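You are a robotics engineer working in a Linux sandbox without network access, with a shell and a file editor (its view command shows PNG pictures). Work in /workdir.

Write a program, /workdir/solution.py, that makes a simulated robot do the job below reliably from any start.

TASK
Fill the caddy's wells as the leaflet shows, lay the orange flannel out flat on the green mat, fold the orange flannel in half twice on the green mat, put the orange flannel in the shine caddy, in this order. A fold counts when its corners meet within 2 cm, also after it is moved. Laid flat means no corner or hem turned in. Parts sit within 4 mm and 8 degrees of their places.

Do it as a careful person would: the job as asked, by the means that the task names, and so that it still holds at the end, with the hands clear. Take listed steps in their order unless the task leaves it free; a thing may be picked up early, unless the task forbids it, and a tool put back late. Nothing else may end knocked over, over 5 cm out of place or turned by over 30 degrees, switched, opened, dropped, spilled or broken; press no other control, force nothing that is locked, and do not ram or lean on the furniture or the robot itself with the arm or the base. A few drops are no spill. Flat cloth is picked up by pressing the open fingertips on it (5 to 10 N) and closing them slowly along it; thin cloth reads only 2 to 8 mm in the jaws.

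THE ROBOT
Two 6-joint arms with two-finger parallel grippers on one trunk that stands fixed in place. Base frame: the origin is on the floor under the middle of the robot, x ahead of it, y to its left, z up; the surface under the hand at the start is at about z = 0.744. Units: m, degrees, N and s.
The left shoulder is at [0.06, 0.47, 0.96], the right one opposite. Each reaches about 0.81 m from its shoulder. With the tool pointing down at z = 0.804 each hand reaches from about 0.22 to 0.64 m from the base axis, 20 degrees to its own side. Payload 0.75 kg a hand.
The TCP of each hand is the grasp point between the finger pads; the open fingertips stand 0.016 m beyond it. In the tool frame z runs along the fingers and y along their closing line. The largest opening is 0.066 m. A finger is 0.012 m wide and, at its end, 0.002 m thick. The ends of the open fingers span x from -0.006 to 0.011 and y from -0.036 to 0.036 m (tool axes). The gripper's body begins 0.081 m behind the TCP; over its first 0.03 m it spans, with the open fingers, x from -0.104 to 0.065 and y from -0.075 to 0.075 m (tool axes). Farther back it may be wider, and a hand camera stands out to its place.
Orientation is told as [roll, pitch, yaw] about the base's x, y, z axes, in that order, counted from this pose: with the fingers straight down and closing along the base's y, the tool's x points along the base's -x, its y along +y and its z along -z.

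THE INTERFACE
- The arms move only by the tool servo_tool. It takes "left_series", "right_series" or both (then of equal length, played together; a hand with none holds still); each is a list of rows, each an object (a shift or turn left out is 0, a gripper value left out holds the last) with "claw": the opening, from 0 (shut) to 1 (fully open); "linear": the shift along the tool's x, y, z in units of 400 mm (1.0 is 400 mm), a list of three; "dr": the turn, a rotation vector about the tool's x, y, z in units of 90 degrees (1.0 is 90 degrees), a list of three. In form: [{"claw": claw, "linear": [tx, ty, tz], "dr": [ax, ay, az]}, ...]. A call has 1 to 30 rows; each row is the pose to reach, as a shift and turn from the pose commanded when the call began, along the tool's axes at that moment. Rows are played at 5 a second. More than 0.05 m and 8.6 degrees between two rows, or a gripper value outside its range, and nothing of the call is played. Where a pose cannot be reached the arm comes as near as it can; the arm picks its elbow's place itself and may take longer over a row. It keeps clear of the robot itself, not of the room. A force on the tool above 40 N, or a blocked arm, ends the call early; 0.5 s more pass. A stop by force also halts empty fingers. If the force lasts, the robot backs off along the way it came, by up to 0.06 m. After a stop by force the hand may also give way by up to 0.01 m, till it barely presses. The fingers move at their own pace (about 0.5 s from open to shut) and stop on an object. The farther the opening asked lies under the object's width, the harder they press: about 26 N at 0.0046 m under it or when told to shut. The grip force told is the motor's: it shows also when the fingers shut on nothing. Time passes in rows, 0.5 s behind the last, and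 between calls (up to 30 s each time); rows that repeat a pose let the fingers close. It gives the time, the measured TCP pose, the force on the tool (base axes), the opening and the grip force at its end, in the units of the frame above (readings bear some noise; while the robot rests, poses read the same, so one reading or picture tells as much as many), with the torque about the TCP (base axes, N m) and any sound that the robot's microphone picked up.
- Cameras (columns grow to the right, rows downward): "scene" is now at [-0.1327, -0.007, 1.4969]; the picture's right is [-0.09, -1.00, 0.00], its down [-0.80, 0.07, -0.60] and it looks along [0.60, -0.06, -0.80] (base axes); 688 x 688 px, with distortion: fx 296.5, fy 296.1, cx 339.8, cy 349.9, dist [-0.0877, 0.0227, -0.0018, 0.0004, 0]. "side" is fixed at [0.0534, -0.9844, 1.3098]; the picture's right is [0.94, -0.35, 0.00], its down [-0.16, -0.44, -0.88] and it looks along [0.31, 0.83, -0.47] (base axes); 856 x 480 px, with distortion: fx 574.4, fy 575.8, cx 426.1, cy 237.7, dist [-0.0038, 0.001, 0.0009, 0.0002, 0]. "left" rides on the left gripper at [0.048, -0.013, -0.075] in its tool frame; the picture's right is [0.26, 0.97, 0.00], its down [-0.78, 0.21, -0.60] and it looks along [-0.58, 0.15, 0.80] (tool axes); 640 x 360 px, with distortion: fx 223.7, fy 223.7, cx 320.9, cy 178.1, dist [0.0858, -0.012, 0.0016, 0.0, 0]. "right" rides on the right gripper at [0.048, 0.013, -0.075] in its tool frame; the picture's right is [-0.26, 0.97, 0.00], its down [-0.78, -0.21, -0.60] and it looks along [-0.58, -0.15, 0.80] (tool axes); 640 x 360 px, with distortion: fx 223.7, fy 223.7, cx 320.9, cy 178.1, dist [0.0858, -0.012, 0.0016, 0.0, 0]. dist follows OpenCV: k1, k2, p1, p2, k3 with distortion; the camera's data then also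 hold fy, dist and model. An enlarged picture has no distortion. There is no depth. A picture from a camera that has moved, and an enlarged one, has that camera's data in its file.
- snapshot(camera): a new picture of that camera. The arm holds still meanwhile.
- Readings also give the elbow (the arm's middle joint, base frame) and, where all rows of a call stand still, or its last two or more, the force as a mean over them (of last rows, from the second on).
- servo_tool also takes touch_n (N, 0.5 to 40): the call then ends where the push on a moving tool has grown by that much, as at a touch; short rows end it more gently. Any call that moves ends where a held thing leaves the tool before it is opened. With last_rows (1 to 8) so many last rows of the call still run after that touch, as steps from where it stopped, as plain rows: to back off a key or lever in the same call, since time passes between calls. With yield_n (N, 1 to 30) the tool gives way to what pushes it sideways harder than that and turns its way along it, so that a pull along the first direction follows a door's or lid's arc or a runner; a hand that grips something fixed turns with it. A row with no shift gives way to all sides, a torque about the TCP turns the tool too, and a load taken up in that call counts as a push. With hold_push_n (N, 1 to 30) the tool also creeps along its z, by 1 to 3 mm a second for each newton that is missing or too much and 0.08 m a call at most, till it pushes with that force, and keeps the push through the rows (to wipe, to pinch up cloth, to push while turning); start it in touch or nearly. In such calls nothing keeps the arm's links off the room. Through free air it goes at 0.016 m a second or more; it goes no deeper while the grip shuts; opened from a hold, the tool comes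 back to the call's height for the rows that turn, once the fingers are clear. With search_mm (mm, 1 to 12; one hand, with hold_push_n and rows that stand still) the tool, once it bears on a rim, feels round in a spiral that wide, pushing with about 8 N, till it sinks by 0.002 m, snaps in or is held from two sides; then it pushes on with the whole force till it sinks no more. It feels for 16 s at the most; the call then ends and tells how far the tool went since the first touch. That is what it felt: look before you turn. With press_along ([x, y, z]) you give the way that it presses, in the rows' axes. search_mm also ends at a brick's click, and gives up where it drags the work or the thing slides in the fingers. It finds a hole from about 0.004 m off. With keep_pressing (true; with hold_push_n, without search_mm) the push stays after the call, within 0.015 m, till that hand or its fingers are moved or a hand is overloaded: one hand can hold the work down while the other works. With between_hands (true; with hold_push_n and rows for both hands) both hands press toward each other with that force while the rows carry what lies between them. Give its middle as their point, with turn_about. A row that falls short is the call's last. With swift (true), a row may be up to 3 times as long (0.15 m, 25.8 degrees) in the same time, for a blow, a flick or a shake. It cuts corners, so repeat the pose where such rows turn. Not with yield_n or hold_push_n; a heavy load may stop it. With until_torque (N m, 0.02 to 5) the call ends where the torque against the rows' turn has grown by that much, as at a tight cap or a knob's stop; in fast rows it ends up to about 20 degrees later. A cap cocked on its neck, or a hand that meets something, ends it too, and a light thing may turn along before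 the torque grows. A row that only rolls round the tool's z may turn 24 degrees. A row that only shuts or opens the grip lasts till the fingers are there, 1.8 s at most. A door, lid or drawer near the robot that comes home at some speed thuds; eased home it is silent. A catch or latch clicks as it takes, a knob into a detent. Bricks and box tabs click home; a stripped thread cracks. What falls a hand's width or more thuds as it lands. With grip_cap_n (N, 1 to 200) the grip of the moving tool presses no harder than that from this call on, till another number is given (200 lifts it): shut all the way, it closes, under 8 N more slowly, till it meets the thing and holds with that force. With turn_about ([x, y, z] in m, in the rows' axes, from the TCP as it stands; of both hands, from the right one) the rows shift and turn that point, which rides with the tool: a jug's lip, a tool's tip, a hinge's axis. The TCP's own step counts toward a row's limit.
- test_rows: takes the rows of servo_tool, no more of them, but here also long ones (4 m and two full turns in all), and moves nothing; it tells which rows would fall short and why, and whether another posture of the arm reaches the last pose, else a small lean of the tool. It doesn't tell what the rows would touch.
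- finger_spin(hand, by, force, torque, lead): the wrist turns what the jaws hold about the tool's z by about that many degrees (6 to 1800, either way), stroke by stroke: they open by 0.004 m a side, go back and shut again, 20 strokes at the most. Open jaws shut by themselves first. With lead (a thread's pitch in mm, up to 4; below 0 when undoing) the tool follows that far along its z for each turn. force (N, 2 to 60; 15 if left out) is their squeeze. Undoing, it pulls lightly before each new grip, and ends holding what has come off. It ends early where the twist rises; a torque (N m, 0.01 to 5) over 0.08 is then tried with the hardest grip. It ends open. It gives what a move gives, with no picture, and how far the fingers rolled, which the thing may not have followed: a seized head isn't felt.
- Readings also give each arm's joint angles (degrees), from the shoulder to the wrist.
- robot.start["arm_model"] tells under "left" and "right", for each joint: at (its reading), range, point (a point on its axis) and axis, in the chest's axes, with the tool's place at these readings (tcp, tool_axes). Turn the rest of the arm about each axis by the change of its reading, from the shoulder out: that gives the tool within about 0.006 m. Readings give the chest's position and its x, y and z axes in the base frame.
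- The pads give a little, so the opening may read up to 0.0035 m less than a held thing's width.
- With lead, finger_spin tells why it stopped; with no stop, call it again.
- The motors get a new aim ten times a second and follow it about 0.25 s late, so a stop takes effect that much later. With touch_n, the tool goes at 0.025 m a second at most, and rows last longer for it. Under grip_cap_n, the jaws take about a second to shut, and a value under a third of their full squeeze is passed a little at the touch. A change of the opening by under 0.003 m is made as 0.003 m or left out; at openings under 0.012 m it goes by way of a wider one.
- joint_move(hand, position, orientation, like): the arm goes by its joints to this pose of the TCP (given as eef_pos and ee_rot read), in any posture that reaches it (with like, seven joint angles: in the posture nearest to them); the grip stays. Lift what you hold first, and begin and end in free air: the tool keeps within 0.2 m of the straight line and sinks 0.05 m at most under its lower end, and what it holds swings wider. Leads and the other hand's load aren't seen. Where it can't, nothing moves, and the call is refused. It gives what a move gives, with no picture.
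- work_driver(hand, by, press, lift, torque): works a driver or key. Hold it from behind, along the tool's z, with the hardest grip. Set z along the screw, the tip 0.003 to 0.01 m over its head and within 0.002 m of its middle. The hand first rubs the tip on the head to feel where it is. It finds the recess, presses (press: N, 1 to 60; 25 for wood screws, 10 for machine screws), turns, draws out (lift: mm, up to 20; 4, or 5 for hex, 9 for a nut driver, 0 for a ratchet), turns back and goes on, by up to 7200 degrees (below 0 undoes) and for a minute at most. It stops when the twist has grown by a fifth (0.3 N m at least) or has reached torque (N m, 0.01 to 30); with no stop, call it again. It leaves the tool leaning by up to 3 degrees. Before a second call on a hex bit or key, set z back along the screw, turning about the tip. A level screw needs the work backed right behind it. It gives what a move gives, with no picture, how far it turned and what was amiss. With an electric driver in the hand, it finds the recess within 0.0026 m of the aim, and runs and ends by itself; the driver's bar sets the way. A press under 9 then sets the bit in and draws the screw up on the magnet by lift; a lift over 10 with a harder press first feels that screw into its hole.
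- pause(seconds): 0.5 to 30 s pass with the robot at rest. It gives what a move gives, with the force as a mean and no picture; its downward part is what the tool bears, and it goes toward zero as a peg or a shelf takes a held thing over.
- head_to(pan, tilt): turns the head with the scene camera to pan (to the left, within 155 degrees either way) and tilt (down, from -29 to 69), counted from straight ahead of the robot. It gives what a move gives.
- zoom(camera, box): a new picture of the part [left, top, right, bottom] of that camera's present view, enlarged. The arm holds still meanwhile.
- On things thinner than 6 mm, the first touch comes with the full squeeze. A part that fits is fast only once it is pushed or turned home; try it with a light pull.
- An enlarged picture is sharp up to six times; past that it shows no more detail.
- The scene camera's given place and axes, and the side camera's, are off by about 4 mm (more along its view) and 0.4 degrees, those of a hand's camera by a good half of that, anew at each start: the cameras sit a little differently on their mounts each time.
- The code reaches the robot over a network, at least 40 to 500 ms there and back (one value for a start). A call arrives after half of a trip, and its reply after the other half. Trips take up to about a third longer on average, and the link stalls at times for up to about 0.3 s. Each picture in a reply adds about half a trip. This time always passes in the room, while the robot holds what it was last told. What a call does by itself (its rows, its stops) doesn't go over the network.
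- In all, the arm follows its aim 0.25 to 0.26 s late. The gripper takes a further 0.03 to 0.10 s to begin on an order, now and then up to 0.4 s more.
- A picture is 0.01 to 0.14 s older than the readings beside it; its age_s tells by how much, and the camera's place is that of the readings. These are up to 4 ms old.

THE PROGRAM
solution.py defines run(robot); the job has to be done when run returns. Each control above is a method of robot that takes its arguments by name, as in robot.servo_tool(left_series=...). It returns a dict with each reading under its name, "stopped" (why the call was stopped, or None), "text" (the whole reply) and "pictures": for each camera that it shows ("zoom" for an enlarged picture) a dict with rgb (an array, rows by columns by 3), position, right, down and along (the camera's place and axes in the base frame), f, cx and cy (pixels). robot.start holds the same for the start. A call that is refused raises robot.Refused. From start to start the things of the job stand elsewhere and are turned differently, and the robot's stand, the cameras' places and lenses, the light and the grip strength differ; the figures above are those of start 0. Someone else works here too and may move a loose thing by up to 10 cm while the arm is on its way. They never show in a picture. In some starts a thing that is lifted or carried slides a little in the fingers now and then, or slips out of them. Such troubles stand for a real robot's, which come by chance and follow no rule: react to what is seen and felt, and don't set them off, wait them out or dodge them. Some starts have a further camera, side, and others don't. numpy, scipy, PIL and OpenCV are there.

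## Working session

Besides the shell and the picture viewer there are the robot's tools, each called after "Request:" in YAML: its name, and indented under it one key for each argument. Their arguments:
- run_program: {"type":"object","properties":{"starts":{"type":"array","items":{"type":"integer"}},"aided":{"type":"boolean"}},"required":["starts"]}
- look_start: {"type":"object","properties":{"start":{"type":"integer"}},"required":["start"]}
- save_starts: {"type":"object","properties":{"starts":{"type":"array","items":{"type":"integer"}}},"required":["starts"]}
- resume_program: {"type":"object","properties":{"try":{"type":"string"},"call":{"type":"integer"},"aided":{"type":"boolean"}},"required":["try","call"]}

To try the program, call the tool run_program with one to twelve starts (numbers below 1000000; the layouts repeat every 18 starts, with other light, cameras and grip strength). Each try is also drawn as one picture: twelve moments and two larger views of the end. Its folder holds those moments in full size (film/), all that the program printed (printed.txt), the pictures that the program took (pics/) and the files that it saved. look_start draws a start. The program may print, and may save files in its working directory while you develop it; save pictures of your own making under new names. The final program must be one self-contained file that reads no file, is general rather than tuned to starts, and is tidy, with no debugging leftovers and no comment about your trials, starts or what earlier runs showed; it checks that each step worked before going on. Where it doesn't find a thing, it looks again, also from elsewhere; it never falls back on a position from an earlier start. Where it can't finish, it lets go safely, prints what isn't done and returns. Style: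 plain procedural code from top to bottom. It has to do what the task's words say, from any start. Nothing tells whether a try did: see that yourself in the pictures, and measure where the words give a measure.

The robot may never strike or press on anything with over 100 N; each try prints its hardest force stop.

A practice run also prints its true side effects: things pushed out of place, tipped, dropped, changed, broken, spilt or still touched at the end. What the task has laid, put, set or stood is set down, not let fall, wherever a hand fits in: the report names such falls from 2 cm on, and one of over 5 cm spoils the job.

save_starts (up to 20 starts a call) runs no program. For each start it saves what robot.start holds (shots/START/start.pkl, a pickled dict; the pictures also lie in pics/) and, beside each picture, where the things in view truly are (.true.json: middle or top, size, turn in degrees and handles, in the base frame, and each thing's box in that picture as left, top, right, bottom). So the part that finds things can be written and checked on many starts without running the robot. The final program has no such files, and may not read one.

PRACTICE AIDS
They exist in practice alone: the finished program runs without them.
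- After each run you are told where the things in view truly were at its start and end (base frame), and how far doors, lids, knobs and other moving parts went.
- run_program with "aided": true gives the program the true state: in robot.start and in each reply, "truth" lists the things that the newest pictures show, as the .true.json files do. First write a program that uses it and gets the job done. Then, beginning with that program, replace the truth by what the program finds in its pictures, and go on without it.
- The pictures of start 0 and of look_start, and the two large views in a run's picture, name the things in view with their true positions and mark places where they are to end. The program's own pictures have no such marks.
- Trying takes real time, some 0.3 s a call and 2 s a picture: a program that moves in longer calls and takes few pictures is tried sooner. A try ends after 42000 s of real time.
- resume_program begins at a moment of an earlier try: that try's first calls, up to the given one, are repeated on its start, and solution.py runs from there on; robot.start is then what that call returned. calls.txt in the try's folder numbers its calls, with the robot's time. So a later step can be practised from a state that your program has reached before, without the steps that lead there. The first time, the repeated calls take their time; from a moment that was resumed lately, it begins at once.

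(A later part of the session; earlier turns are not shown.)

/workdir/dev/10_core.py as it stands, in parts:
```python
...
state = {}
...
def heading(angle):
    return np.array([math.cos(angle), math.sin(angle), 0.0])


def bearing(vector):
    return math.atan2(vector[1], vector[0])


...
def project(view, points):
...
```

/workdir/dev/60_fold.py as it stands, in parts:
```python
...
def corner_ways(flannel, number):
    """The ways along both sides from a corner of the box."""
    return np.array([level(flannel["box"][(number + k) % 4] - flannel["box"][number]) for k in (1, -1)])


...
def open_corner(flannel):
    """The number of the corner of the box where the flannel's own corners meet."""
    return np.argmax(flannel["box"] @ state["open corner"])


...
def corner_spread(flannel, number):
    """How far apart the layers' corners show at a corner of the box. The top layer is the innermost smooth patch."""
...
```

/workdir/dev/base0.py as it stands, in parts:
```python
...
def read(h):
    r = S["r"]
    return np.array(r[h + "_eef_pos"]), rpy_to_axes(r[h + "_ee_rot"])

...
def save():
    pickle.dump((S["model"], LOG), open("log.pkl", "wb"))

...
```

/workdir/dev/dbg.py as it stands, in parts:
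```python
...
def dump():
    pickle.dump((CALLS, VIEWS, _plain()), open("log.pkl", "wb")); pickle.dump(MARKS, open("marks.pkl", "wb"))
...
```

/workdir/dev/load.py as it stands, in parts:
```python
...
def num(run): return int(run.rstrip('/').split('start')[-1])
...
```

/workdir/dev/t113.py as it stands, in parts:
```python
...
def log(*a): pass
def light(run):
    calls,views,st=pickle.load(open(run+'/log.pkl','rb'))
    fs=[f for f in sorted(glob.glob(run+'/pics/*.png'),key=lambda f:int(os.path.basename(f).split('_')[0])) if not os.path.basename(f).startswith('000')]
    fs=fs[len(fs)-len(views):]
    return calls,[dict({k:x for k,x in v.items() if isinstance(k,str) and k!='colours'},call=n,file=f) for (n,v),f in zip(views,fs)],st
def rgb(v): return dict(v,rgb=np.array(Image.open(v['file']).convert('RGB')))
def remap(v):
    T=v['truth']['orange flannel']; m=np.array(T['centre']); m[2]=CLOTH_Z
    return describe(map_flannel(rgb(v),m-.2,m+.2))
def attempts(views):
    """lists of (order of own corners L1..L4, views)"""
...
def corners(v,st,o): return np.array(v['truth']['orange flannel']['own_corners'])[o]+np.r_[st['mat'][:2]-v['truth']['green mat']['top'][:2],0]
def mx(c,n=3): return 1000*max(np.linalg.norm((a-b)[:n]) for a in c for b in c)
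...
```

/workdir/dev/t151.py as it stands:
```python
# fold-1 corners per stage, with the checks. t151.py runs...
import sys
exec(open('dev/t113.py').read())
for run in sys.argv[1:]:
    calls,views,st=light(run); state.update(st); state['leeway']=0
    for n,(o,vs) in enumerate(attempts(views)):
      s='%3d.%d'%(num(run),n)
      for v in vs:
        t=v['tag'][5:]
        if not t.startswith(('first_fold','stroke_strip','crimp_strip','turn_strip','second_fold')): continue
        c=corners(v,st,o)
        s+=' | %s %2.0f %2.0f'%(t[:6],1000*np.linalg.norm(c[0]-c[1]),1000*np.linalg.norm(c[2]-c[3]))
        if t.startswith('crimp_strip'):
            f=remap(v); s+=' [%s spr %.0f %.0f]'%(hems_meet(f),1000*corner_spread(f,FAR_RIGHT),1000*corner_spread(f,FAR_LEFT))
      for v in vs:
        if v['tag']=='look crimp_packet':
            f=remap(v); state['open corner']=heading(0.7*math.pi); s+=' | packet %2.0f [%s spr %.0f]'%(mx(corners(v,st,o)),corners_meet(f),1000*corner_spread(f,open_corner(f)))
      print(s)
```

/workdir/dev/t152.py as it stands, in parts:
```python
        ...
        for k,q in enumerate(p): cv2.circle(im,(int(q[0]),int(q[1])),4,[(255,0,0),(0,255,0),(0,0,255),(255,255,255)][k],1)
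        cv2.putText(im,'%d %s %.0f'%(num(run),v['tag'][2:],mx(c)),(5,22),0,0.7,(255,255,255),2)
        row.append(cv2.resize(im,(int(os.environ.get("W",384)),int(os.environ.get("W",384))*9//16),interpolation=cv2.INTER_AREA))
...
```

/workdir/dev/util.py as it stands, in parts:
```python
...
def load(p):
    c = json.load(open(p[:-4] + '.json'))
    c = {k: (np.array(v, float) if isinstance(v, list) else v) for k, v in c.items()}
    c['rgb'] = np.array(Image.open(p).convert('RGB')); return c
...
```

View /workdir/pics/m.png

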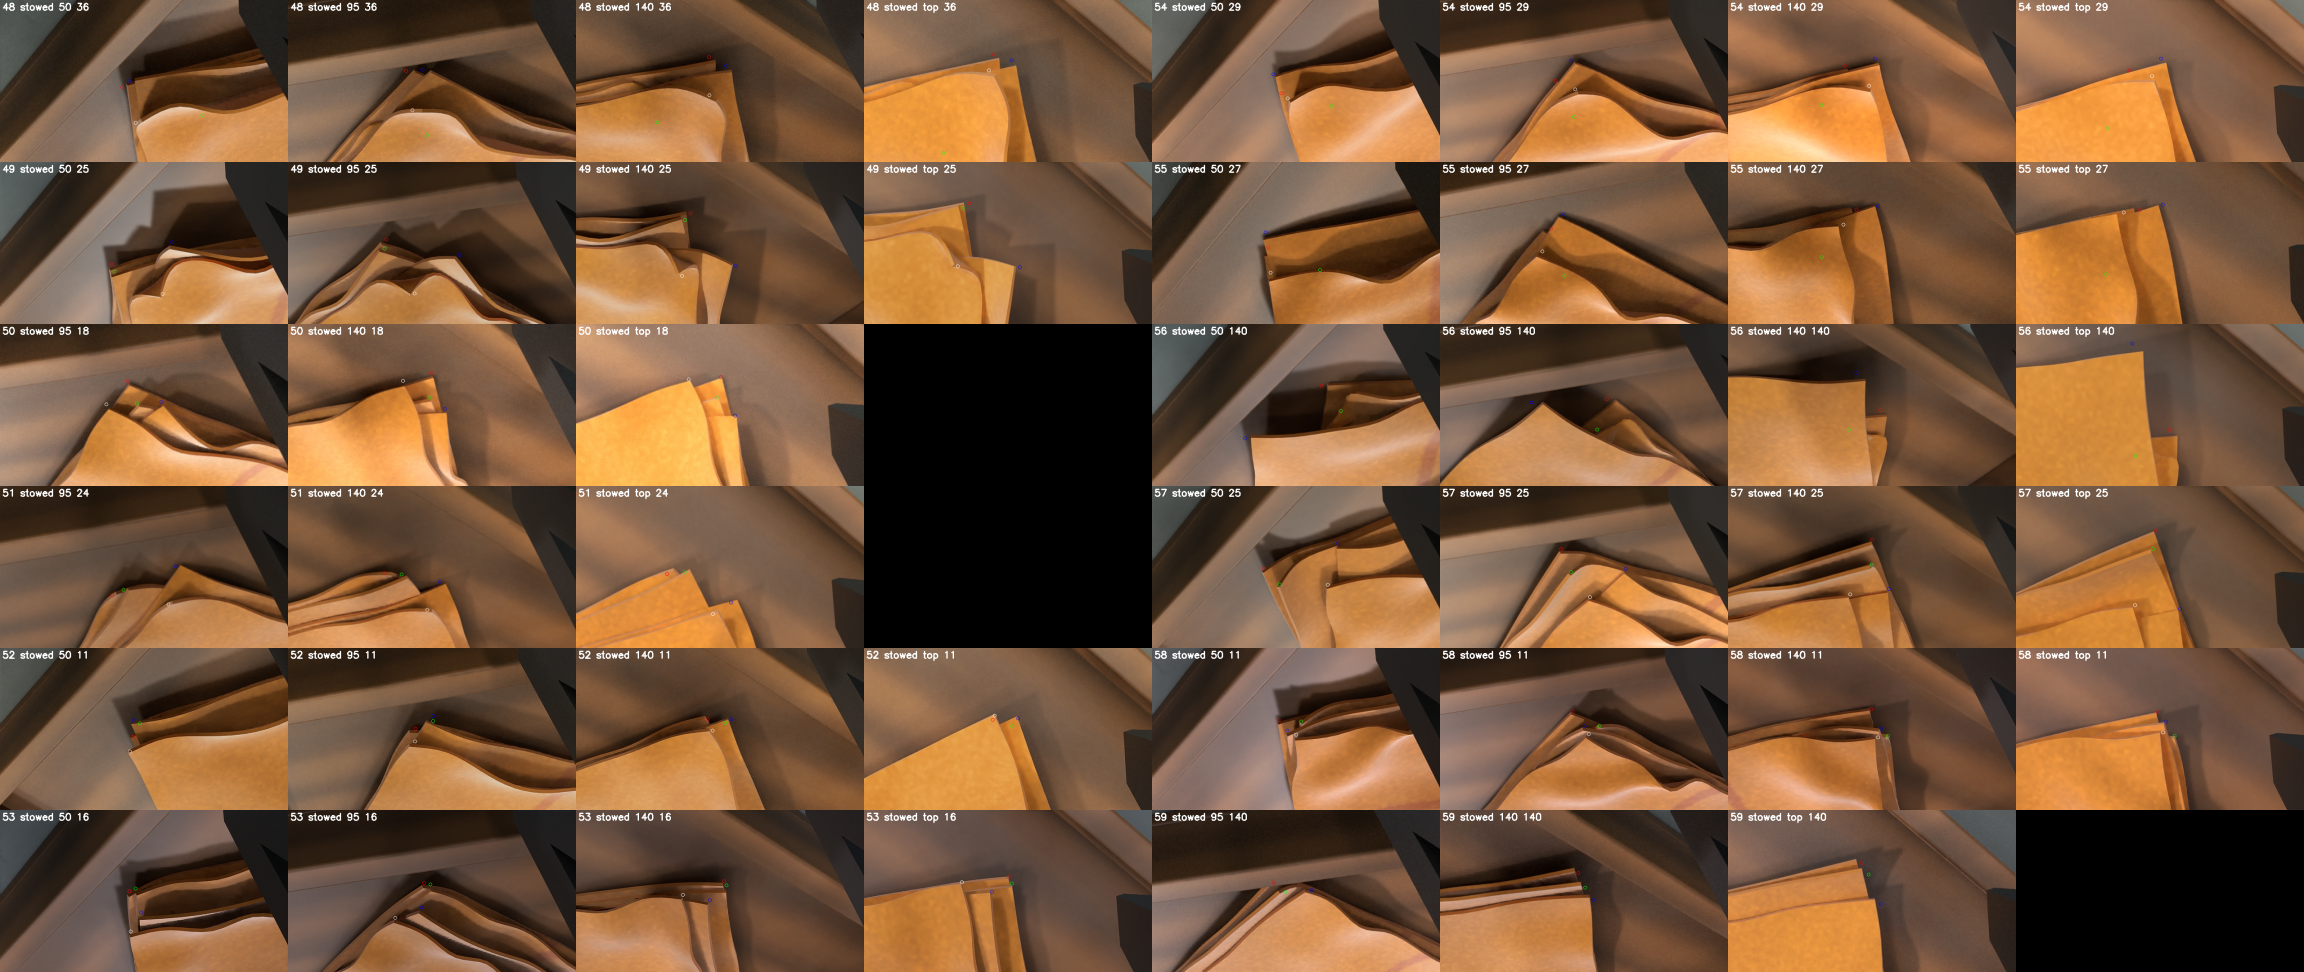

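```bash
cd /workdir && ls runs | sed 's/_start.*//' | sort -n | uniq | tail -12 | tr '\n' ' '; time python3 dev/t151.py runs/121_*
```

```text
 36.0 | first_ 17 12 | stroke 13 11 | crimp_ 14 11 [True spr 18 4] | crimp_ 16 11 [True spr 16 3] | turn_s 10 11 | second  5 19 | packet 19 [False spr 17] | packet 19 [False spr 17] | packet 19 [False spr 17]
 36.1 | first_ 20 19 | stroke 13 12 | crimp_ 12 12 [True spr 5 2] | turn_s 14 11 | second 10 26 | packet 11 [True spr 6]
 37.0 | first_ 20  2 | stroke 14  3 | crimp_ 11  4 [True spr 2 6] | turn_s 11  2 | second  6  6 | packet  7 [True spr 7]
 38.0 | first_ 20 13 | stroke 12 13 | crimp_ 12 14 [True spr 3 17] | turn_s 11 12 | second  9 23 | packet  9 [True spr 9]
 39.0 | first_ 29 23 | stroke 14 18 | crimp_ 10 18 [True spr 4 4] | turn_s  9 17 | second  4 15 | packet 15 [True spr 9]
 40.0 | first_ 12 10 | stroke  8  8 | crimp_  6  8 [True spr 2 7] | turn_s  7 10 | second  7 179
 40.1 | first_ 262 249
 40.2 | first_ 25 29 | stroke 18 24 | crimp_ 15 23 [False spr 19 22] | turn_s 17 22 | second 18 27 | packet 20 [False spr 20] | packet 20 [False spr 5] | packet 22 [False spr 5]
 40.3 | first_ 18 25 | stroke 14 20 | crimp_ 17 20 [True spr 18 4] | turn_s 16 20 | second 16 20 | packet 26 [False spr 20] | packet 27 [False spr 17]
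 40.4 | first_ 23 31 | stroke 17 10 | crimp_ 12 13 [True spr 7 4] | turn_s 11 11 | second  8 32 | packet 19 [False spr 21] | packet 26 [False spr 23] | packet 27 [False spr 25]
 40.5 | first_  9 27 | stroke  7 12 | crimp_  7 14 [True spr 8 3] | turn_s  8 15 | second  7 36 | packet 14 [False spr 18]
 41.0 | first_ 38 37 | stroke  5 15 | crimp_  6 14 [True spr 2 15] | turn_s  6 13 | second  6 11 | packet 15 [True spr 12]
 42.0 | first_ 24 11 | stroke 20 11 | crimp_ 18 11 [True spr 12 3] | turn_s 17  9 | second 12 28 | packet 18 [True spr 13]
 44.0 | first_ 21 13 | stroke 12  7 | crimp_  8  7 [True spr 2 3] | turn_s  6  7 | second  3 23 | packet 16 [True spr 12]
 45.0 | first_ 17 21 | stroke 12 21 | crimp_  8 21 [False spr 4 20] | crimp_  6 21 [False spr 3 20] | crimp_  6 21 [False spr 3 20]
 45.1 | first_ 12  6 | stroke  4  4 | crimp_  2  4 [True spr 4 7] | turn_s  3  5 | second  5 40 | packet 35 [False spr 48] | packet 33 [False spr 43] | packet 32 [False spr 40]
 45.2 | first_ 18 12 | stroke  8  7 | crimp_  5  7 [True spr 2 9] | turn_s  5  7 | second  6 144 | packet 131 [False spr 6] | packet 129 [False spr 12] | packet 130 [False spr 25]
 45.3 | first_ 19 37 | stroke  8 21 | crimp_  7 22 [True spr 11 16] | turn_s  7 25 | second  9 34 | packet 21 [False spr 20] | packet 19 [False spr 21] | packet 19 [False spr 19]
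 45.4 | first_ 18 19 | stroke  8 21 | crimp_  7 21 [True spr 2 2] | turn_s  6 20 | second  5 22 | packet 17 [False spr 19] | packet 17 [False spr 18]
 46.0 | first_ 26 17 | stroke 21  8 | crimp_ 18  7 [True spr 5 11] | turn_s 18  6 | second 16 27 | packet 20 [False spr 19] | packet 19 [True spr 16]
 47.0 | first_ 26 11 | stroke 12 10 | crimp_  7 11 [True spr 3 11] | turn_s  7 10 | second 10 14 | packet 10 [True spr 6]
real	0m6.831s
user	0m6.536s
sys	0m0.583s
```

```bash
cd /workdir && cat > dev/t153.py <<'EOF'
# collects the hand views of run 124 into dev/cv.pkl
import sys
exec(open('dev/t113.py').read())
out=[]
for run in sorted(glob.glob('runs/124_*')):
    calls,views,st=light(run); state.update(st)
    o,vs=attempts(views)[-1]; f=None
    for v in vs:
        if v['tag'].startswith('look '): lv=v; f=None
        if not v['tag'].startswith('c '): continue
        stage=v['tag'].split()[1]
        if f is None:
            f=remap(lv); state['open corner']=heading(math.pi/2 if stage=='stowed' else 0.7*math.pi); k=open_corner(f)
        out.append(dict(n=num(run),stage=stage,az=v['tag'].split()[2],v={a:b for a,b in v.items() if a!='truth'},c=corners(v,st,o),corner=f['box'][k],ways=corner_ways(f,k),spr=corner_spread(f,k)))
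pickle.dump(out,open('dev/cv.pkl','wb'))
import collections
T=collections.OrderedDict()
for d in out:
    v=d['v']; p=project(v,d['c']); dist=np.linalg.norm(d['c'].mean(0)-v['position']); s=1000*dist/v['f']
    T.setdefault((d['n'],d['stage']),['%.0f'%mx(d['c']),'scene %.0f'%(1000*d['spr'])]).append('%s:%.0f'%(d['az'],s*np.linalg.norm(p[:,None]-p,axis=2).max()))
    if d['n']==52 and d['stage'] in('crimped','stowed'): print(d['stage'],d['az'],'mm/px %.3f elev %.0f az %.0f out %.0f'%(s,math.degrees(math.asin(-v['along'][2])),math.degrees(bearing(-v['along'])),math.degrees(bearing(-d['ways'].sum(0)))))
for k,r in T.items():
    if k[1] in('crimped','stowed'): print(k,*r)
EOF
python3 dev/t153.py; cat dev/25_hands.py | sed -n 1,137p
```

```text
crimped 145 mm/px 0.153 elev 34 az 156 out 145
crimped 115 mm/px 0.153 elev 33 az 126 out 145
crimped 80 mm/px 0.148 elev 23 az 90 out 145
crimped 45 mm/px 0.150 elev 23 az 55 out 145
crimped 240 mm/px 0.156 elev 34 az -131 out 145
crimped top mm/px 0.146 elev 53 az -135 out 145
stowed 50 mm/px 0.161 elev 62 az 31 out 108
stowed 95 mm/px 0.149 elev 43 az 83 out 108
stowed 140 mm/px 0.150 elev 43 az 128 out 108
stowed top mm/px 0.147 elev 62 az 121 out 108
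(48, 'crimped') 39 scene 12 145:26 115:26 80:36 240:39 top:43
(48, 'stowed') 36 scene 15 50:29 95:23 140:29 top:36
(49, 'crimped') 20 scene 22 145:19 115:16 80:16 45:15 240:19 top:20
(49, 'stowed') 25 scene 31 50:22 95:25 140:23 top:26
(50, 'crimped') 25 scene 16 115:24 80:17 45:8 240:18 top:37
(50, 'stowed') 18 scene 9 95:19 140:17 top:19
(51, 'crimped') 19 scene 13 145:19 115:20 80:19 45:18 240:9 top:13
(51, 'stowed') 24 scene 27 95:24 140:20 top:23
(52, 'crimped') 10 scene 10 145:10 115:10 80:9 45:8 240:5 top:9
(52, 'stowed') 11 scene 6 50:11 95:10 140:8 top:8
(53, 'crimped') 21 scene 18 145:22 115:21 80:16 45:16 240:5 top:23
(53, 'stowed') 16 scene 14 50:15 95:16 140:15 top:16
(54, 'crimped') 32 scene 21 145:21 115:20 80:30 240:32 top:35
(54, 'stowed') 29 scene 12 50:24 95:20 140:25 top:30
(55, 'crimped') 31 scene 17 145:21 115:20 80:25 45:31 240:29 top:34
(55, 'stowed') 27 scene 27 50:23 95:21 140:25 top:30
(56, 'crimped') 141 scene 2 115:90 80:119 45:144 240:139 top:148
(56, 'stowed') 140 scene 18 50:114 95:86 140:104 top:132
(57, 'crimped') 18 scene 22 145:14 115:14 80:15 45:18 240:15 top:18
(57, 'stowed') 25 scene 26 50:26 95:23 140:20 top:26
(58, 'crimped') 10 scene 7 145:9 115:10 80:10 240:8 top:10
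(58, 'stowed') 11 scene 16 50:8 95:10 140:11 top:10
(59, 'crimped') 140 scene 13 145:73 115:58 80:71 45:107 240:172
(59, 'stowed') 140 scene 15 95:79 140:109 top:124


# ---------------------------------------------------------------- placing the fingertips

# Points that enclose the gripper's body, the housing on its front and the camera on its back, in tool axes.
HAND_HULL = np.array([[x, y, z] for x in (-0.035, 0.035) for y in (-0.075, 0.075) for z in (-0.075, -0.15)]
                     + [[x, y, z] for x, z in ((-0.104, -0.081), (-0.13, -0.11), (-0.11, -0.15), (0.068, -0.06))
                        for y in (-0.028, 0.028)])


def tips_at(point, axes):
    return point - axes @ FINGERTIP, axes


def tips_of(hand):
    position, axes = hand_pose(hand)
    return position + axes @ FINGERTIP


def shifted(pose, shift):
    return pose[0] + shift, pose[1]


def level(vector):
    return unit(at_height(vector, 0.0))


def other(hand):
    return HANDS[hand == "left"]


def nearer_first(point):
    return sorted(HANDS, key=lambda hand: np.linalg.norm(point - SHOULDER[hand]))


def surface_at(points):
    """The points on the bench, the mat or the caddy under or over these."""
    points = np.array(points, float)
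    in_caddy = to_frame(state["caddy"], points)[..., :2]
    on_mat = np.all(np.abs(to_frame(state["mat"], points)[..., :2]) < MAT_HALF + 0.01, -1)
    points[..., 2] = np.where(np.all(np.abs(in_caddy) < CADDY_HALF, -1),
                              np.where(in_caddy[..., 0] < DECK_BACK, DECK_Z, TRAY_Z), np.where(on_mat, MAT_Z, BENCH_Z))
    return points


def is_free(hand, position, axes, width=0.05):
    """Whether a pose is within reach, with a little to spare, and clear of bench, robot's stand and leaflet."""
    if not within_reach(hand, position + 0.012 * outward(hand, position) - 0.01 * UP, axes):
        return False
    fingers = [[x * (0.008 + 0.3 * rise), y * (width / 2 + 0.004 + 0.55 * rise), TIP - rise]
               for rise in np.arange(0.036, 0.08, 0.006) for x in (1, -1) for y in (1, -1)]
    shape = np.r_[HAND_HULL, fingers]
    aim = motor_aim(hand, readings_for(hand, position, axes), 0.0)
    hull = position + shape @ axes.T
    both = np.r_[hull, aim[0] + shape @ aim[1].T]
    beyond = to_frame(state["mat"], hull)[:, 0] - MAT_HALF - 0.5 * (hull[:, 2] - BENCH_Z)
    return bool(hull[:, 2].min() > MAT_Z + 0.006
                and not np.any((both[:, 0] < PLATFORM_X) & (both[:, 2] < PLATFORM_Z + 0.005))
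                and not np.any((beyond > 0) & (hull[:, 2] < 1.03) & (hull[:, 1] < state["mat"][1] + 0.13)))


def leaning(hand, point, facing, toward, leans, tilt=np.zeros(3)):
    """The first free pose with the fingertips at a point, among those that lean toward a direction by these degrees."""
    for lean in leans:
        pose = tips_at(point, tool_axes(facing, np.radians(lean * toward + tilt)))
        if is_free(hand, *pose):
            return pose
    return None


def carrying(hand, point, facing, tilt=np.zeros(3), least=0):
    """A free pose with the fingertips at a point, or as near it as there is one, leaning no more than it must."""
    home = at_height(SHOULDER[hand] + 0.35 * heading(-0.7 * SIDE[hand]), max(point[2], 0.9))
    for share in np.linspace(0, 1, 41):
        place = point + share * (home - point)
        pose = (leaning(hand, place, facing, outward(hand, place), range(least, 75, 2), tilt)
                or leaning(hand, place, facing, -heading(0), range(3, 31, 3), tilt))
        if pose is not None:
            return pose
    raise Trouble("a place is out of reach")


def apart(poses):
    """Whether the two hands are clear of each other in these poses."""
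    hulls = [poses[hand][0] + HAND_HULL @ poses[hand][1].T for hand in HANDS]
    ways = np.array([heading(angle) + slope * UP
                     for angle in np.arange(0, 6.3, 0.1) for slope in (-0.4, -0.2, 0, 0.2, 0.4)]).T
    return bool(np.any((hulls[0] @ ways).min(0) > (hulls[1] @ ways).max(0)))


def side_by_side(wanted):
    """Poses of both hands, each for a point, a facing and a tilt. They lean outward till they clear each other."""
    for least in range(0, 50, 6):
        poses = {hand: carrying(hand, *wanted[hand], least) for hand in HANDS}
        if apart(poses):
            break
    return poses


def go(poses, shift=np.zeros(3), **options):
    return follow({hand: [shifted(pose, shift)] for hand, pose in poses.items()}, **options)


def goals(hands):
    return {hand: state["goal"][hand] for hand in hands}


def approach(poses, height=0.07):
    """Brings hands from where they are to a height over their poses, keeping well above the bench."""
    paths = {}
    for hand, pose in poses.items():
        above = shifted(pose, height * UP)
        on_way = blend(hand, state["goal"][hand], above, 0.6, True)
        paths[hand] = [(at_height(on_way[0], max(on_way[0][2], 0.93)), on_way[1]), above]
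    follow(paths, step=0.045, swing=True)


def push_down(hands, push):
    """The options of a call in which the hands press straight down."""
    down = np.zeros(3)
    for hand in hands:
        high, low = (pose_of(hand, readings_for(hand, *shifted(state["goal"][hand], z * UP))) for z in (0.0, -0.01))
        down += unit(low[0] - high[0]) @ state["aim"][hand][1]
    return {"hold_push_n": push, "press_along": unit(down).tolist()}


def pitched(facing, pitch):
    return tool_axes(facing, pitch * heading(facing))


def facing_of(hand):
    return attitude(state["goal"][hand][1])[0]


def held_point(hand):
    position, axes = state["goal"][hand]
    return position + axes @ FINGERTIP
```

```bash
cd /workdir && grep -nE "^def |^[A-Z_]+ =" dev/10_core.py dev/20_survey.py dev/40_cloth.py dev/45_hems.py dev/47_iron.py | cut -d: -f3- | cut -c1-130; sed -n 1,135p dev/35_flannel.py
```

```text
HANDS = ("left", "right")
SIDE = {"left": 1.0, "right": -1.0}
SHOULDER = {hand: np.array([0.06, 0.47 * SIDE[hand], 0.96]) for hand in HANDS}
TIP = 0.016  # the fingertips beyond the TCP
FULL_OPENING = 0.066
JOINT_LOW = np.radians([-170, -85, 14, -150, 12, -165])
JOINT_HIGH = np.radians([170, 79.5, 160, 150, 120, 165])
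JOINT_FRICTION = np.array([0.0031, 0.0139, 0.0120, 0.0032, 0.0041, 0.0071])  # rad of command lost to friction
JOINT_SOFTNESS = np.array([0.0, 0.029, 0.030, 0.045, 0.045, 0.056])  # rad of sag per unit of gravity load
JOINT_STIFFNESS = np.array([50.0, 300.0, 250.0, 12.0, 42.0, 12.0])  # N m for each rad
FINGERTIP = np.array([0.003, 0.0, TIP])  # midway between the ends of the fingers, in tool axes
UP = np.array([0.0, 0.0, 1.0])
FINGERS_DOWN = np.diag([-1.0, 1.0, -1.0])
def unit(v):
def turn(vector):
def turn_between(start, end):
def at_height(point, z):
def heading(angle):
def bearing(vector):
def wrapped(angle, period=2 * math.pi):
def from_frame(frame, points):
def to_frame(frame, points):
def joints_of(hand, position, axes):
def arm_shape(hand, q):
def pose_of(hand, q):
def gravity_load(hand, q):
def joint_error(hand, q, errors):
def true_pose(hand, q, errors):
def readings_for(hand, position, axes):
def within_reach(hand, position, axes):
def tool_axes(facing, lean=np.zeros(3)):
def attitude(axes):
def outward(hand, position):
def command(name, **arguments):
def read_pose(hand):
def read_joints(hand):
def hand_pose(hand):
def opening(hand):
def give(hand, q):
def motor_aim(hand, q, going):
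def play(aims, claws=None, **options):
def take_stock(hand):
def blend(hand, start, end, share, swing):
def follow(paths, step=0.03, swing=False, jaws=None, widths=None, **options):
def claw_ramp(hand, width, rows):
def short_rows(aims):
def move(hand, position, axes=None, **options):
def settle(hands, tolerance=0.001, tries=4):
def set_jaws(widths, rows=1, **options):
def reset_aim(hand):
def park(hands):
def camera_axes(view):
def placed(view, position, axes):
def project(view, points):
def sample(image, pixels):
def level_grid(low, high, cell, z):
def corrected_scene(view, errors):
def scene_view():
def scene_views():
def scene_zoom(points):
def corrected_hand(view, errors):
def in_tool_frame(view):
def hand_view(hand, box=None):
def begin(robot):
MAT_HALF = 0.18
CADDY_HALF = np.array([0.1475, 0.125])
DECK_BACK = -0.06  # where the deck with the wells meets the tray, along the caddy
WELLS = np.array([[-0.1025, 0.083], [-0.1025, 0.020], [-0.1025, -0.037], [-0.1025, -0.095]])
WELL_RADII = np.array([0.029, 0.015, 0.023, 0.0175])
def log_colours(view, blur=0.8):
def patches(mask, smallest):
def opened(mask, size):
def filled(mask):
def bench_colour(colours):
def bench_seen(view):
def spot_mat(view):
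def spot_caddy(view, mat):
def box_outline(view, frame, half, top, count):
def ring(radius, count):
def well_outlines(numbers):
FINGER = np.array([[0.0095, -0.0015, 0.017], [-0.003, -0.0015, 0.017], [0.0095, 0.004, 0.017], [0.019, 0.026, -0.030],
def free_of_fingers(view):
def find_edges(view, points, normals, reach, strength, free, tangents=None):
def edge_misses(view, points, pixels, normals):
def mat_edges(view, frame, reach, free):
def hidden_before(view, z=BENCH_Z):
def well_to_wood(inner, outer):
def caddy_edges(view, frame, reach, free, wells):
def corners_of(frame, half, z):
def survey():
def fit_survey(views, mat, caddy):
def fit_caddy(view, frame, wells):
def find_caddy(wells):
LOOKOUTS = {
def lookout(hand, x, y, z, facing, lean):
TIP_OUTLINES = ([(0.0028, 0.0454), (0.0074, 0.0333), (0.0073, 0.0319), (-0.0025, 0.0317), (-0.0161, 0.0363)],
def tip_edges(view, reach):
ERROR_SPREAD = np.r_[[0.03] * 6, 1e-4, 0.01, 0.01, 0.03, 0.03, 0.03, [1e-4] * 3, [0.004] * 3, [0.004] * 3, [0.001] * 3,
def fit_arm(views):
def calibrate(hand):
def pressing(hand, point, facing, pitch=0, tilt=np.zeros(3)):
def thickness(hand):
def holding(hands):
def bear_down(hands, push):
def slide_jaws(shifts, width):
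def rise(hands, shift):
def press(poses, push):
def pinch(poses, shifts, width, push=8.0, lift=0.02 * UP):
def let_go(hands):
def drag(starts, ends):
def slide_flannel(flannel, place):
HEM = 0.03  # how much of a hem is gathered into the jaws
HEM_WIDTH = 0.04
SIDE_GAP = 0.018  # how far from its ends both hands pinch a hem
HANGING = 0.24  # how far the flannel hangs down from them
BRUSH = ((-0.087, 0.042), (-0.087, 0.022), (-0.04, 0.009), (0.008, -0.004), (0.053, -0.036), (0.097, -0.077),
def line_of(left, right):
def hem_spot(hem, index):
def hem_grip(hand, spot, toward, pitch, roll=0.0, depth=HEM - HEM_WIDTH / 2):
def hem_grips(spots, least=FACE_TO_FACE, **options):
def come_over(poses):
def pinch_hem(poses, spots):
def hem_poses(points, yaw, pitch):
def hem_hold(place, reach, height, hold):
def follow_both(path, step):
def carry_hem(place, stages, hold, step):
def brush_stages(place, length):
def lift_by_hem(poses, spots, hold, place):
def land_hem(place, hold, lowerings):
def leaflet_room(start):
def sweep_hem(start, reach, end, hold, height):
def lay_out(start, hold):
def near_spots(flannel, gaps):
STROKE = {"roll": -2.5, "depth": FULL_OPENING / 2}  # the inner finger bears, and the outer one ends on the spot
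def stroke(poses, inward):
def grips_at(point, inward, **options):
def stroke_spot(point, inward):
def crimp(point, inward):
def far_spots(left, right):
def stroke_hem(left, right, pitch):


# ---------------------------------------------------------------- seeing the flannel

FLANNEL = 0.27  # the length of its sides
FIRST_STRIPE = 0.064  # how far from each hem a red stripe runs
STRIPE_STEP = 0.075
SPREAD = 0.016  # a hem that shows less amiss than this has nothing turned in
CLOTH_Z = 0.745
CELL = 0.001
FAR_LEFT, FAR_RIGHT = 0, 3  # among the corners of its box


def tints_at(view, points):
    """The warmth, redness and glow seen at points. The flannel's warmth is over 1, and less on its folds."""
    colours = sample(log_colours(view, 0.6), project(view, points))
    red, green, blue = np.moveaxis(np.where(colours > 0, colours - state["bench"], 0), -1, 0)
    redness = red - green - 0.39 * (red - blue)
    red = np.where(colours[..., 0] > math.log(256), np.maximum(red, green + 0.7 * (green - blue)), red)  # overexposed
    return red - blue, redness, 1.8 * red - blue


def stripes_in(warmth, redness, mask):
    """How much redder than the rest of the flannel each place is, without the sheen of its slopes."""
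    return redness - np.median(redness[mask]) - 0.25 * np.maximum(np.median(warmth[mask]) - warmth, 0)


def map_flannel(view, low, high, cell=CELL):
    """Maps of the flannel from above, or None."""
    grid = level_grid(low, high, cell, CLOTH_Z)
    warmth, redness, glow = tints_at(view, grid)
    in_caddy = to_frame(state["caddy"], grid)[..., :2]
    over_caddy = np.all(np.abs(in_caddy - [0.008, -0.008]) < CADDY_HALF + 0.012 + cell, -1)
    cores = patches(opened(glow > 1.0, 3), 0.0004 / cell ** 2)
    near = cv2.distanceTransform(np.uint8(~np.any(cores, 0)), cv2.DIST_L2, 3) * cell < 0.012 if cores else False
    found = patches(near & np.where(over_caddy, glow > 1.0, warmth > 0.4), 0.008 / cell ** 2)
    if not found:
        return None
    mask = max(found, key=lambda patch: np.maximum(glow[patch] - 1.1, 0).sum())
    return {"view": view, "grid": grid, "warmth": warmth, "stripes": stripes_in(warmth, redness, mask),
            "mask": filled(mask)}


def outline_of(flannel):
    """The outline as evenly spaced points, anticlockwise from above."""
    rows = max(cv2.findContours(flannel["mask"].astype(np.uint8), cv2.RETR_EXTERNAL, cv2.CHAIN_APPROX_NONE)[0], key=len)
    points = gaussian_filter1d(flannel["grid"][rows[:, 0, 1], rows[:, 0, 0]], 0.8, axis=0, mode="wrap")
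    if cv2.contourArea(points[:, :2].astype(np.float32), True) < 0:
        points = points[::-1]
    points = np.r_[points, points[:1]]
    run = np.r_[0, np.cumsum(np.linalg.norm(np.diff(points, axis=0), axis=1))]
    return np.stack([np.interp(np.arange(0, run[-1], CELL), run, points[:, k]) for k in range(3)], -1)


def mapped(flannel, name, points):
    """Values of one of the flannel's maps at points."""
    cells = (np.asarray(points) - flannel["grid"][0, 0])[..., 1::-1] / CELL
    return sample(flannel[name].astype(np.float32), cells)


def line_contrast(redness):
    """How far each value stands out over those seven cells to both sides of it, in rows cut short by as much."""
    redness = gaussian_filter1d(redness, 1.0, axis=1)
    return np.clip(redness[:, 7:-7] - np.maximum(redness[:, :-14], redness[:, 14:]), -0.02, 0.15)


def stripe_depths(flannel, start, end, parts=3, least=0.018):
    """How far to the left of a line a stripe runs along it, in so many parts of its length."""
    depths = np.arange(least - 7 * CELL, 0.102, CELL)
    lines = (start + np.linspace(0.04, 0.96, 60)[:, None, None] * (end - start)
             + depths[:, None] * np.cross(UP, unit(end - start)))
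    contrast = line_contrast(mapped(flannel, "stripes", lines))
    return depths[7:-7][contrast.reshape(parts, 60 // parts, -1).mean(1).argmax(1)]


def dent_depths(flannel, start, end):
    """How far to the left of a line the flannel begins, at a hundred places along it."""
    depths = np.arange(-0.02, 0.08, CELL)
    lines = np.linspace(start, end, 100)[:, None] + depths[:, None] * np.cross(UP, unit(end - start))
    return depths[((mapped(flannel, "mask", lines) > 0.5) | (depths == depths[-1])).argmax(1)]


def courses(outline, blur):
    """The bearing of the outline at each of its points, smoothed over so many of them."""
    tangents = gaussian_filter1d(outline, blur, axis=0, order=1, mode="wrap")
    return np.arctan2(tangents[:, 1], tangents[:, 0])


def stripe_contrast(flannel, starts, bearings, reaches):
    """How clearly a stripe runs along each ray from starts, up to 1."""
    ways = np.stack([np.cos(bearings), np.sin(bearings), 0 * bearings], -1)[..., None, None, :]
    points = (starts[..., None, None, :] + reaches[:, None, None] * ways
              + np.c_[[-0.007, 0.0, 0.007]] * np.cross(UP, ways))
    redness = np.where(mapped(flannel, "mask", points) > 0.99, mapped(flannel, "stripes", points), np.nan)
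    return np.nan_to_num(np.clip(redness[..., 1] - redness[..., ::2].max(-1), -0.05, 0.2)).mean(-1) / 0.2


def hem_signs(flannel):
    """For each point of the outline: how clearly a stripe meets it squarely, and how much it looks like a thin edge."""
    outline, course = flannel["outline"], courses(flannel["outline"], 12)
    slants = np.radians(np.arange(-60, 61, 7.5))
    contrast = stripe_contrast(flannel, outline[:, None], course[:, None] + math.pi / 2 + slants,
                               np.arange(0.004, 0.032, 0.002))
    best = contrast.max(1)
    crossing = (best == maximum_filter1d(best, 31, mode="wrap")) * np.clip(3 * best - 0.5, 0, 1) * np.exp(
        -(slants[contrast.argmax(1)] / 0.6) ** 4)
    inward = np.stack([-np.sin(course), np.cos(course), 0 * course], -1)
    beside = stripe_contrast(flannel, outline[:, None] + np.c_[np.arange(0.052, 0.071, 0.002)] * inward[:, None],
                             np.repeat(course[:, None], 10, 1), np.arange(-0.012, 0.013, 0.003)).max(1)
    rim = mapped(flannel, "warmth", outline + 0.003 * inward) - np.percentile(flannel["warmth"][flannel["mask"]], 60)
    return crossing, np.clip(2 * beside, 0, 1), rim


def find_hems(flannel):
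    """Stretches of the outline, running anticlockwise, each with a score that tells how much it looks like a hem.

    Three stripes cross a hem squarely, and a fourth runs beside it."""
    outline, fine = flannel["outline"], courses(flannel["outline"], 4)
    bends = np.abs(wrapped(np.roll(fine, -10) - np.roll(fine, 10)))
    kinks = (bends > 0.85) & (bends == maximum_filter1d(bends, 15, mode="wrap"))
    crossing, beside, rim = hem_signs(flannel)
    runs = []
    for middle in {*np.flatnonzero(crossing > 0.1), *range(0, len(outline), 40)}:
        halves, stripes = [], 0.6 * crossing[middle]
        for way in (-1, 1):
            half = (middle + way * np.arange(170)) % len(outline)
            stripe = 55 + np.argmax(crossing[half[55:100]])
            crossed = crossing[half[stripe]] * (np.abs(wrapped(fine[half[:stripe - 8]] - fine[middle])).max() < 1.2)
            first, last = (stripe + 10, stripe + 60) if crossed > 0.1 else (0, 135)
            halves.append(half[:first + np.argmax(np.r_[kinks[half[first:last]], True]) + 1])
            stripes += crossed
        run = np.r_[halves[0][:0:-1], halves[1]]
        chord = outline[run[-1]] - outline[run[0]]
        length = np.linalg.norm(chord)
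        if length > 0.13:
```

```bash
cd /workdir && cat > dev/t154.py <<'EOF'
# edge maps of hand views. t154.py stage az
import sys
exec(open('dev/t113.py').read())
D=pickle.load(open('dev/cv.pkl','rb'))
ims=[]
for d in D:
    if d['stage']!=sys.argv[1] or d['az'] not in sys.argv[2].split(','): continue
    v=rgb(d['v']); L=np.log(cv2.GaussianBlur(v['rgb'].astype(np.float32),(0,0),1.3)+12)
    g=np.sqrt(sum((np.gradient(L,axis=a)**2).sum(-1) for a in (0,1)))
    im=cv2.cvtColor(np.uint8(np.clip(np.sqrt(g/0.12),0,1)*255),cv2.COLOR_GRAY2RGB)
    cv2.putText(im,'%d %s %.0f'%(d['n'],d['az'],mx(d['c'])),(5,22),0,0.7,(255,255,0),2)
    ims.append(cv2.resize(im,(448,252),interpolation=cv2.INTER_AREA))
while len(ims)%4: ims.append(0*ims[0])
Image.fromarray(np.vstack([np.hstack(ims[i:i+4]) for i in range(0,len(ims),4)])).save('pics/m.png')
EOF
python3 dev/t154.py stowed 95,top; sed -n '/^def camera_axes/,/^def begin/p' dev/10_core.py; sed -n '/^def log_colours/,/^def bench_colour/p' dev/20_survey.py
```

```text
def camera_axes(view):
    return np.array([view["right"], view["down"], view["along"]]).T


def placed(view, position, axes):
    return dict(view, position=position, right=axes[:, 0], down=axes[:, 1], along=axes[:, 2])


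def project(view, points):
    local = (np.asarray(points, float) - view["position"]) @ camera_axes(view)
    depth = np.maximum(local[..., 2], 1e-3)
    x, y = np.clip(local[..., 0] / depth, -2, 2), np.clip(local[..., 1] / depth, -2, 2)
    k1, k2, p1, p2, k3 = view.get("dist", np.zeros(5))
    r2 = x * x + y * y
    scale = 1 + r2 * (k1 + r2 * (k2 + r2 * k3))
    u = x * scale + 2 * p1 * x * y + p2 * (r2 + 2 * x * x)
    v = y * scale + p1 * (r2 + 2 * y * y) + 2 * p2 * x * y
    return np.stack([view["f"] * u + view["cx"], view.get("fy", view["f"]) * v + view["cy"]], -1)


def sample(image, pixels):
    """Values of a picture at pixels; zero outside it."""
    shape = pixels.shape[:-1]
    flat = pixels.reshape(-1, 2).astype(np.float32)
    grid = np.resize(flat, (-(-max(len(flat), 1) // 1024), 1024, 2))
    values = cv2.remap(image, grid, None, cv2.INTER_LINEAR)
    return values.reshape((-1,) + image.shape[2:])[:len(flat)].reshape(shape + image.shape[2:])


def level_grid(low, high, cell, z):
    xs, ys = np.meshgrid(np.arange(low[0], high[0], cell), np.arange(low[1], high[1], cell), indexing="ij")
    return np.stack([xs, ys, np.full_like(xs, z)], -1)


def corrected_scene(view, errors):
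    return placed(view, view["position"] + errors[:3], turn(errors[3:6]) @ camera_axes(view))


def scene_view():
    view = command("snapshot", camera="scene")["pictures"]["scene"]
    state["lens"] = view
    return corrected_scene(view, state["scene errors"])


def scene_views():
    """Wide views for as long as a thing is not found: twice as the head stands, then with the head turned."""
    for pan in (None, None, -12.0, 12.0, 0.0):
        if pan is not None:
            command("head_to", pan=pan, tilt=55.0)
        yield scene_view()


def scene_zoom(points):
    """An enlarged picture from the scene camera that holds these points."""
    pixels = project(corrected_scene(state["lens"], state["scene errors"]), points)
    size = np.array(state["lens"]["rgb"].shape[1::-1], float)
    half = min(max(np.ptp(pixels, axis=0).max() / 2, size[0] / 12), size.min() / 2)
    middle = np.clip((pixels.min(0) + pixels.max(0)) / 2, half, size - half)
    view = command("zoom", camera="scene", box=np.r_[middle - half, middle + half].tolist())["pictures"]["zoom"]
    return corrected_scene(view, state["scene errors"])


def corrected_hand(view, errors):
    position, axes = true_pose(view["hand"], view["joints"], errors)
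    mount, mount_axes = state["mount"][view["hand"]]
    mount, mount_axes = mount + errors[24:27], turn(errors[27:30]) @ mount_axes
    return dict(placed(view, position + axes @ mount, axes @ mount_axes), mount=(mount, mount_axes),
                tool=(position, axes))


def in_tool_frame(view):
    return placed(view, *view["mount"])


def hand_view(hand, box=None):
    """A picture from a hand's camera, or an enlarged part of it."""
    if box is None:
        view = command("snapshot", camera=hand)["pictures"][hand]
    else:
        view = command("zoom", camera=hand, box=[float(v) for v in box])["pictures"]["zoom"]
    mount, mount_axes = state["mount"][hand]
    axes = Rotation.from_matrix(camera_axes(view) @ mount_axes.T).as_matrix()
    view = dict(view, hand=hand, opening=opening(hand), joints=joints_of(hand, view["position"] - axes @ mount, axes))
    return corrected_hand(view, state["errors"][hand])


def begin(robot):
def log_colours(view, blur=0.8):
    return np.log(cv2.GaussianBlur(view["rgb"].astype(np.float32), (0, 0), blur) + 6)


def patches(mask, smallest):
    """The connected parts of a mask, largest first."""
    count, labels, stats, _ = cv2.connectedComponentsWithStats(mask.astype(np.uint8), connectivity=4)
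    order = sorted(range(1, count), key=lambda k: -stats[k, cv2.CC_STAT_AREA])
    return [labels == k for k in order if stats[k, cv2.CC_STAT_AREA] >= smallest]


def opened(mask, size):
    kernel = cv2.getStructuringElement(cv2.MORPH_ELLIPSE, (size, size))
    return cv2.morphologyEx(mask.astype(np.uint8), cv2.MORPH_OPEN, kernel) > 0


def filled(mask):
    outlines, _ = cv2.findContours(mask.astype(np.uint8), cv2.RETR_EXTERNAL, cv2.CHAIN_APPROX_SIMPLE)
    return cv2.drawContours(np.zeros(mask.shape, np.uint8), outlines, -1, 1, cv2.FILLED) > 0


def bench_colour(colours):
```

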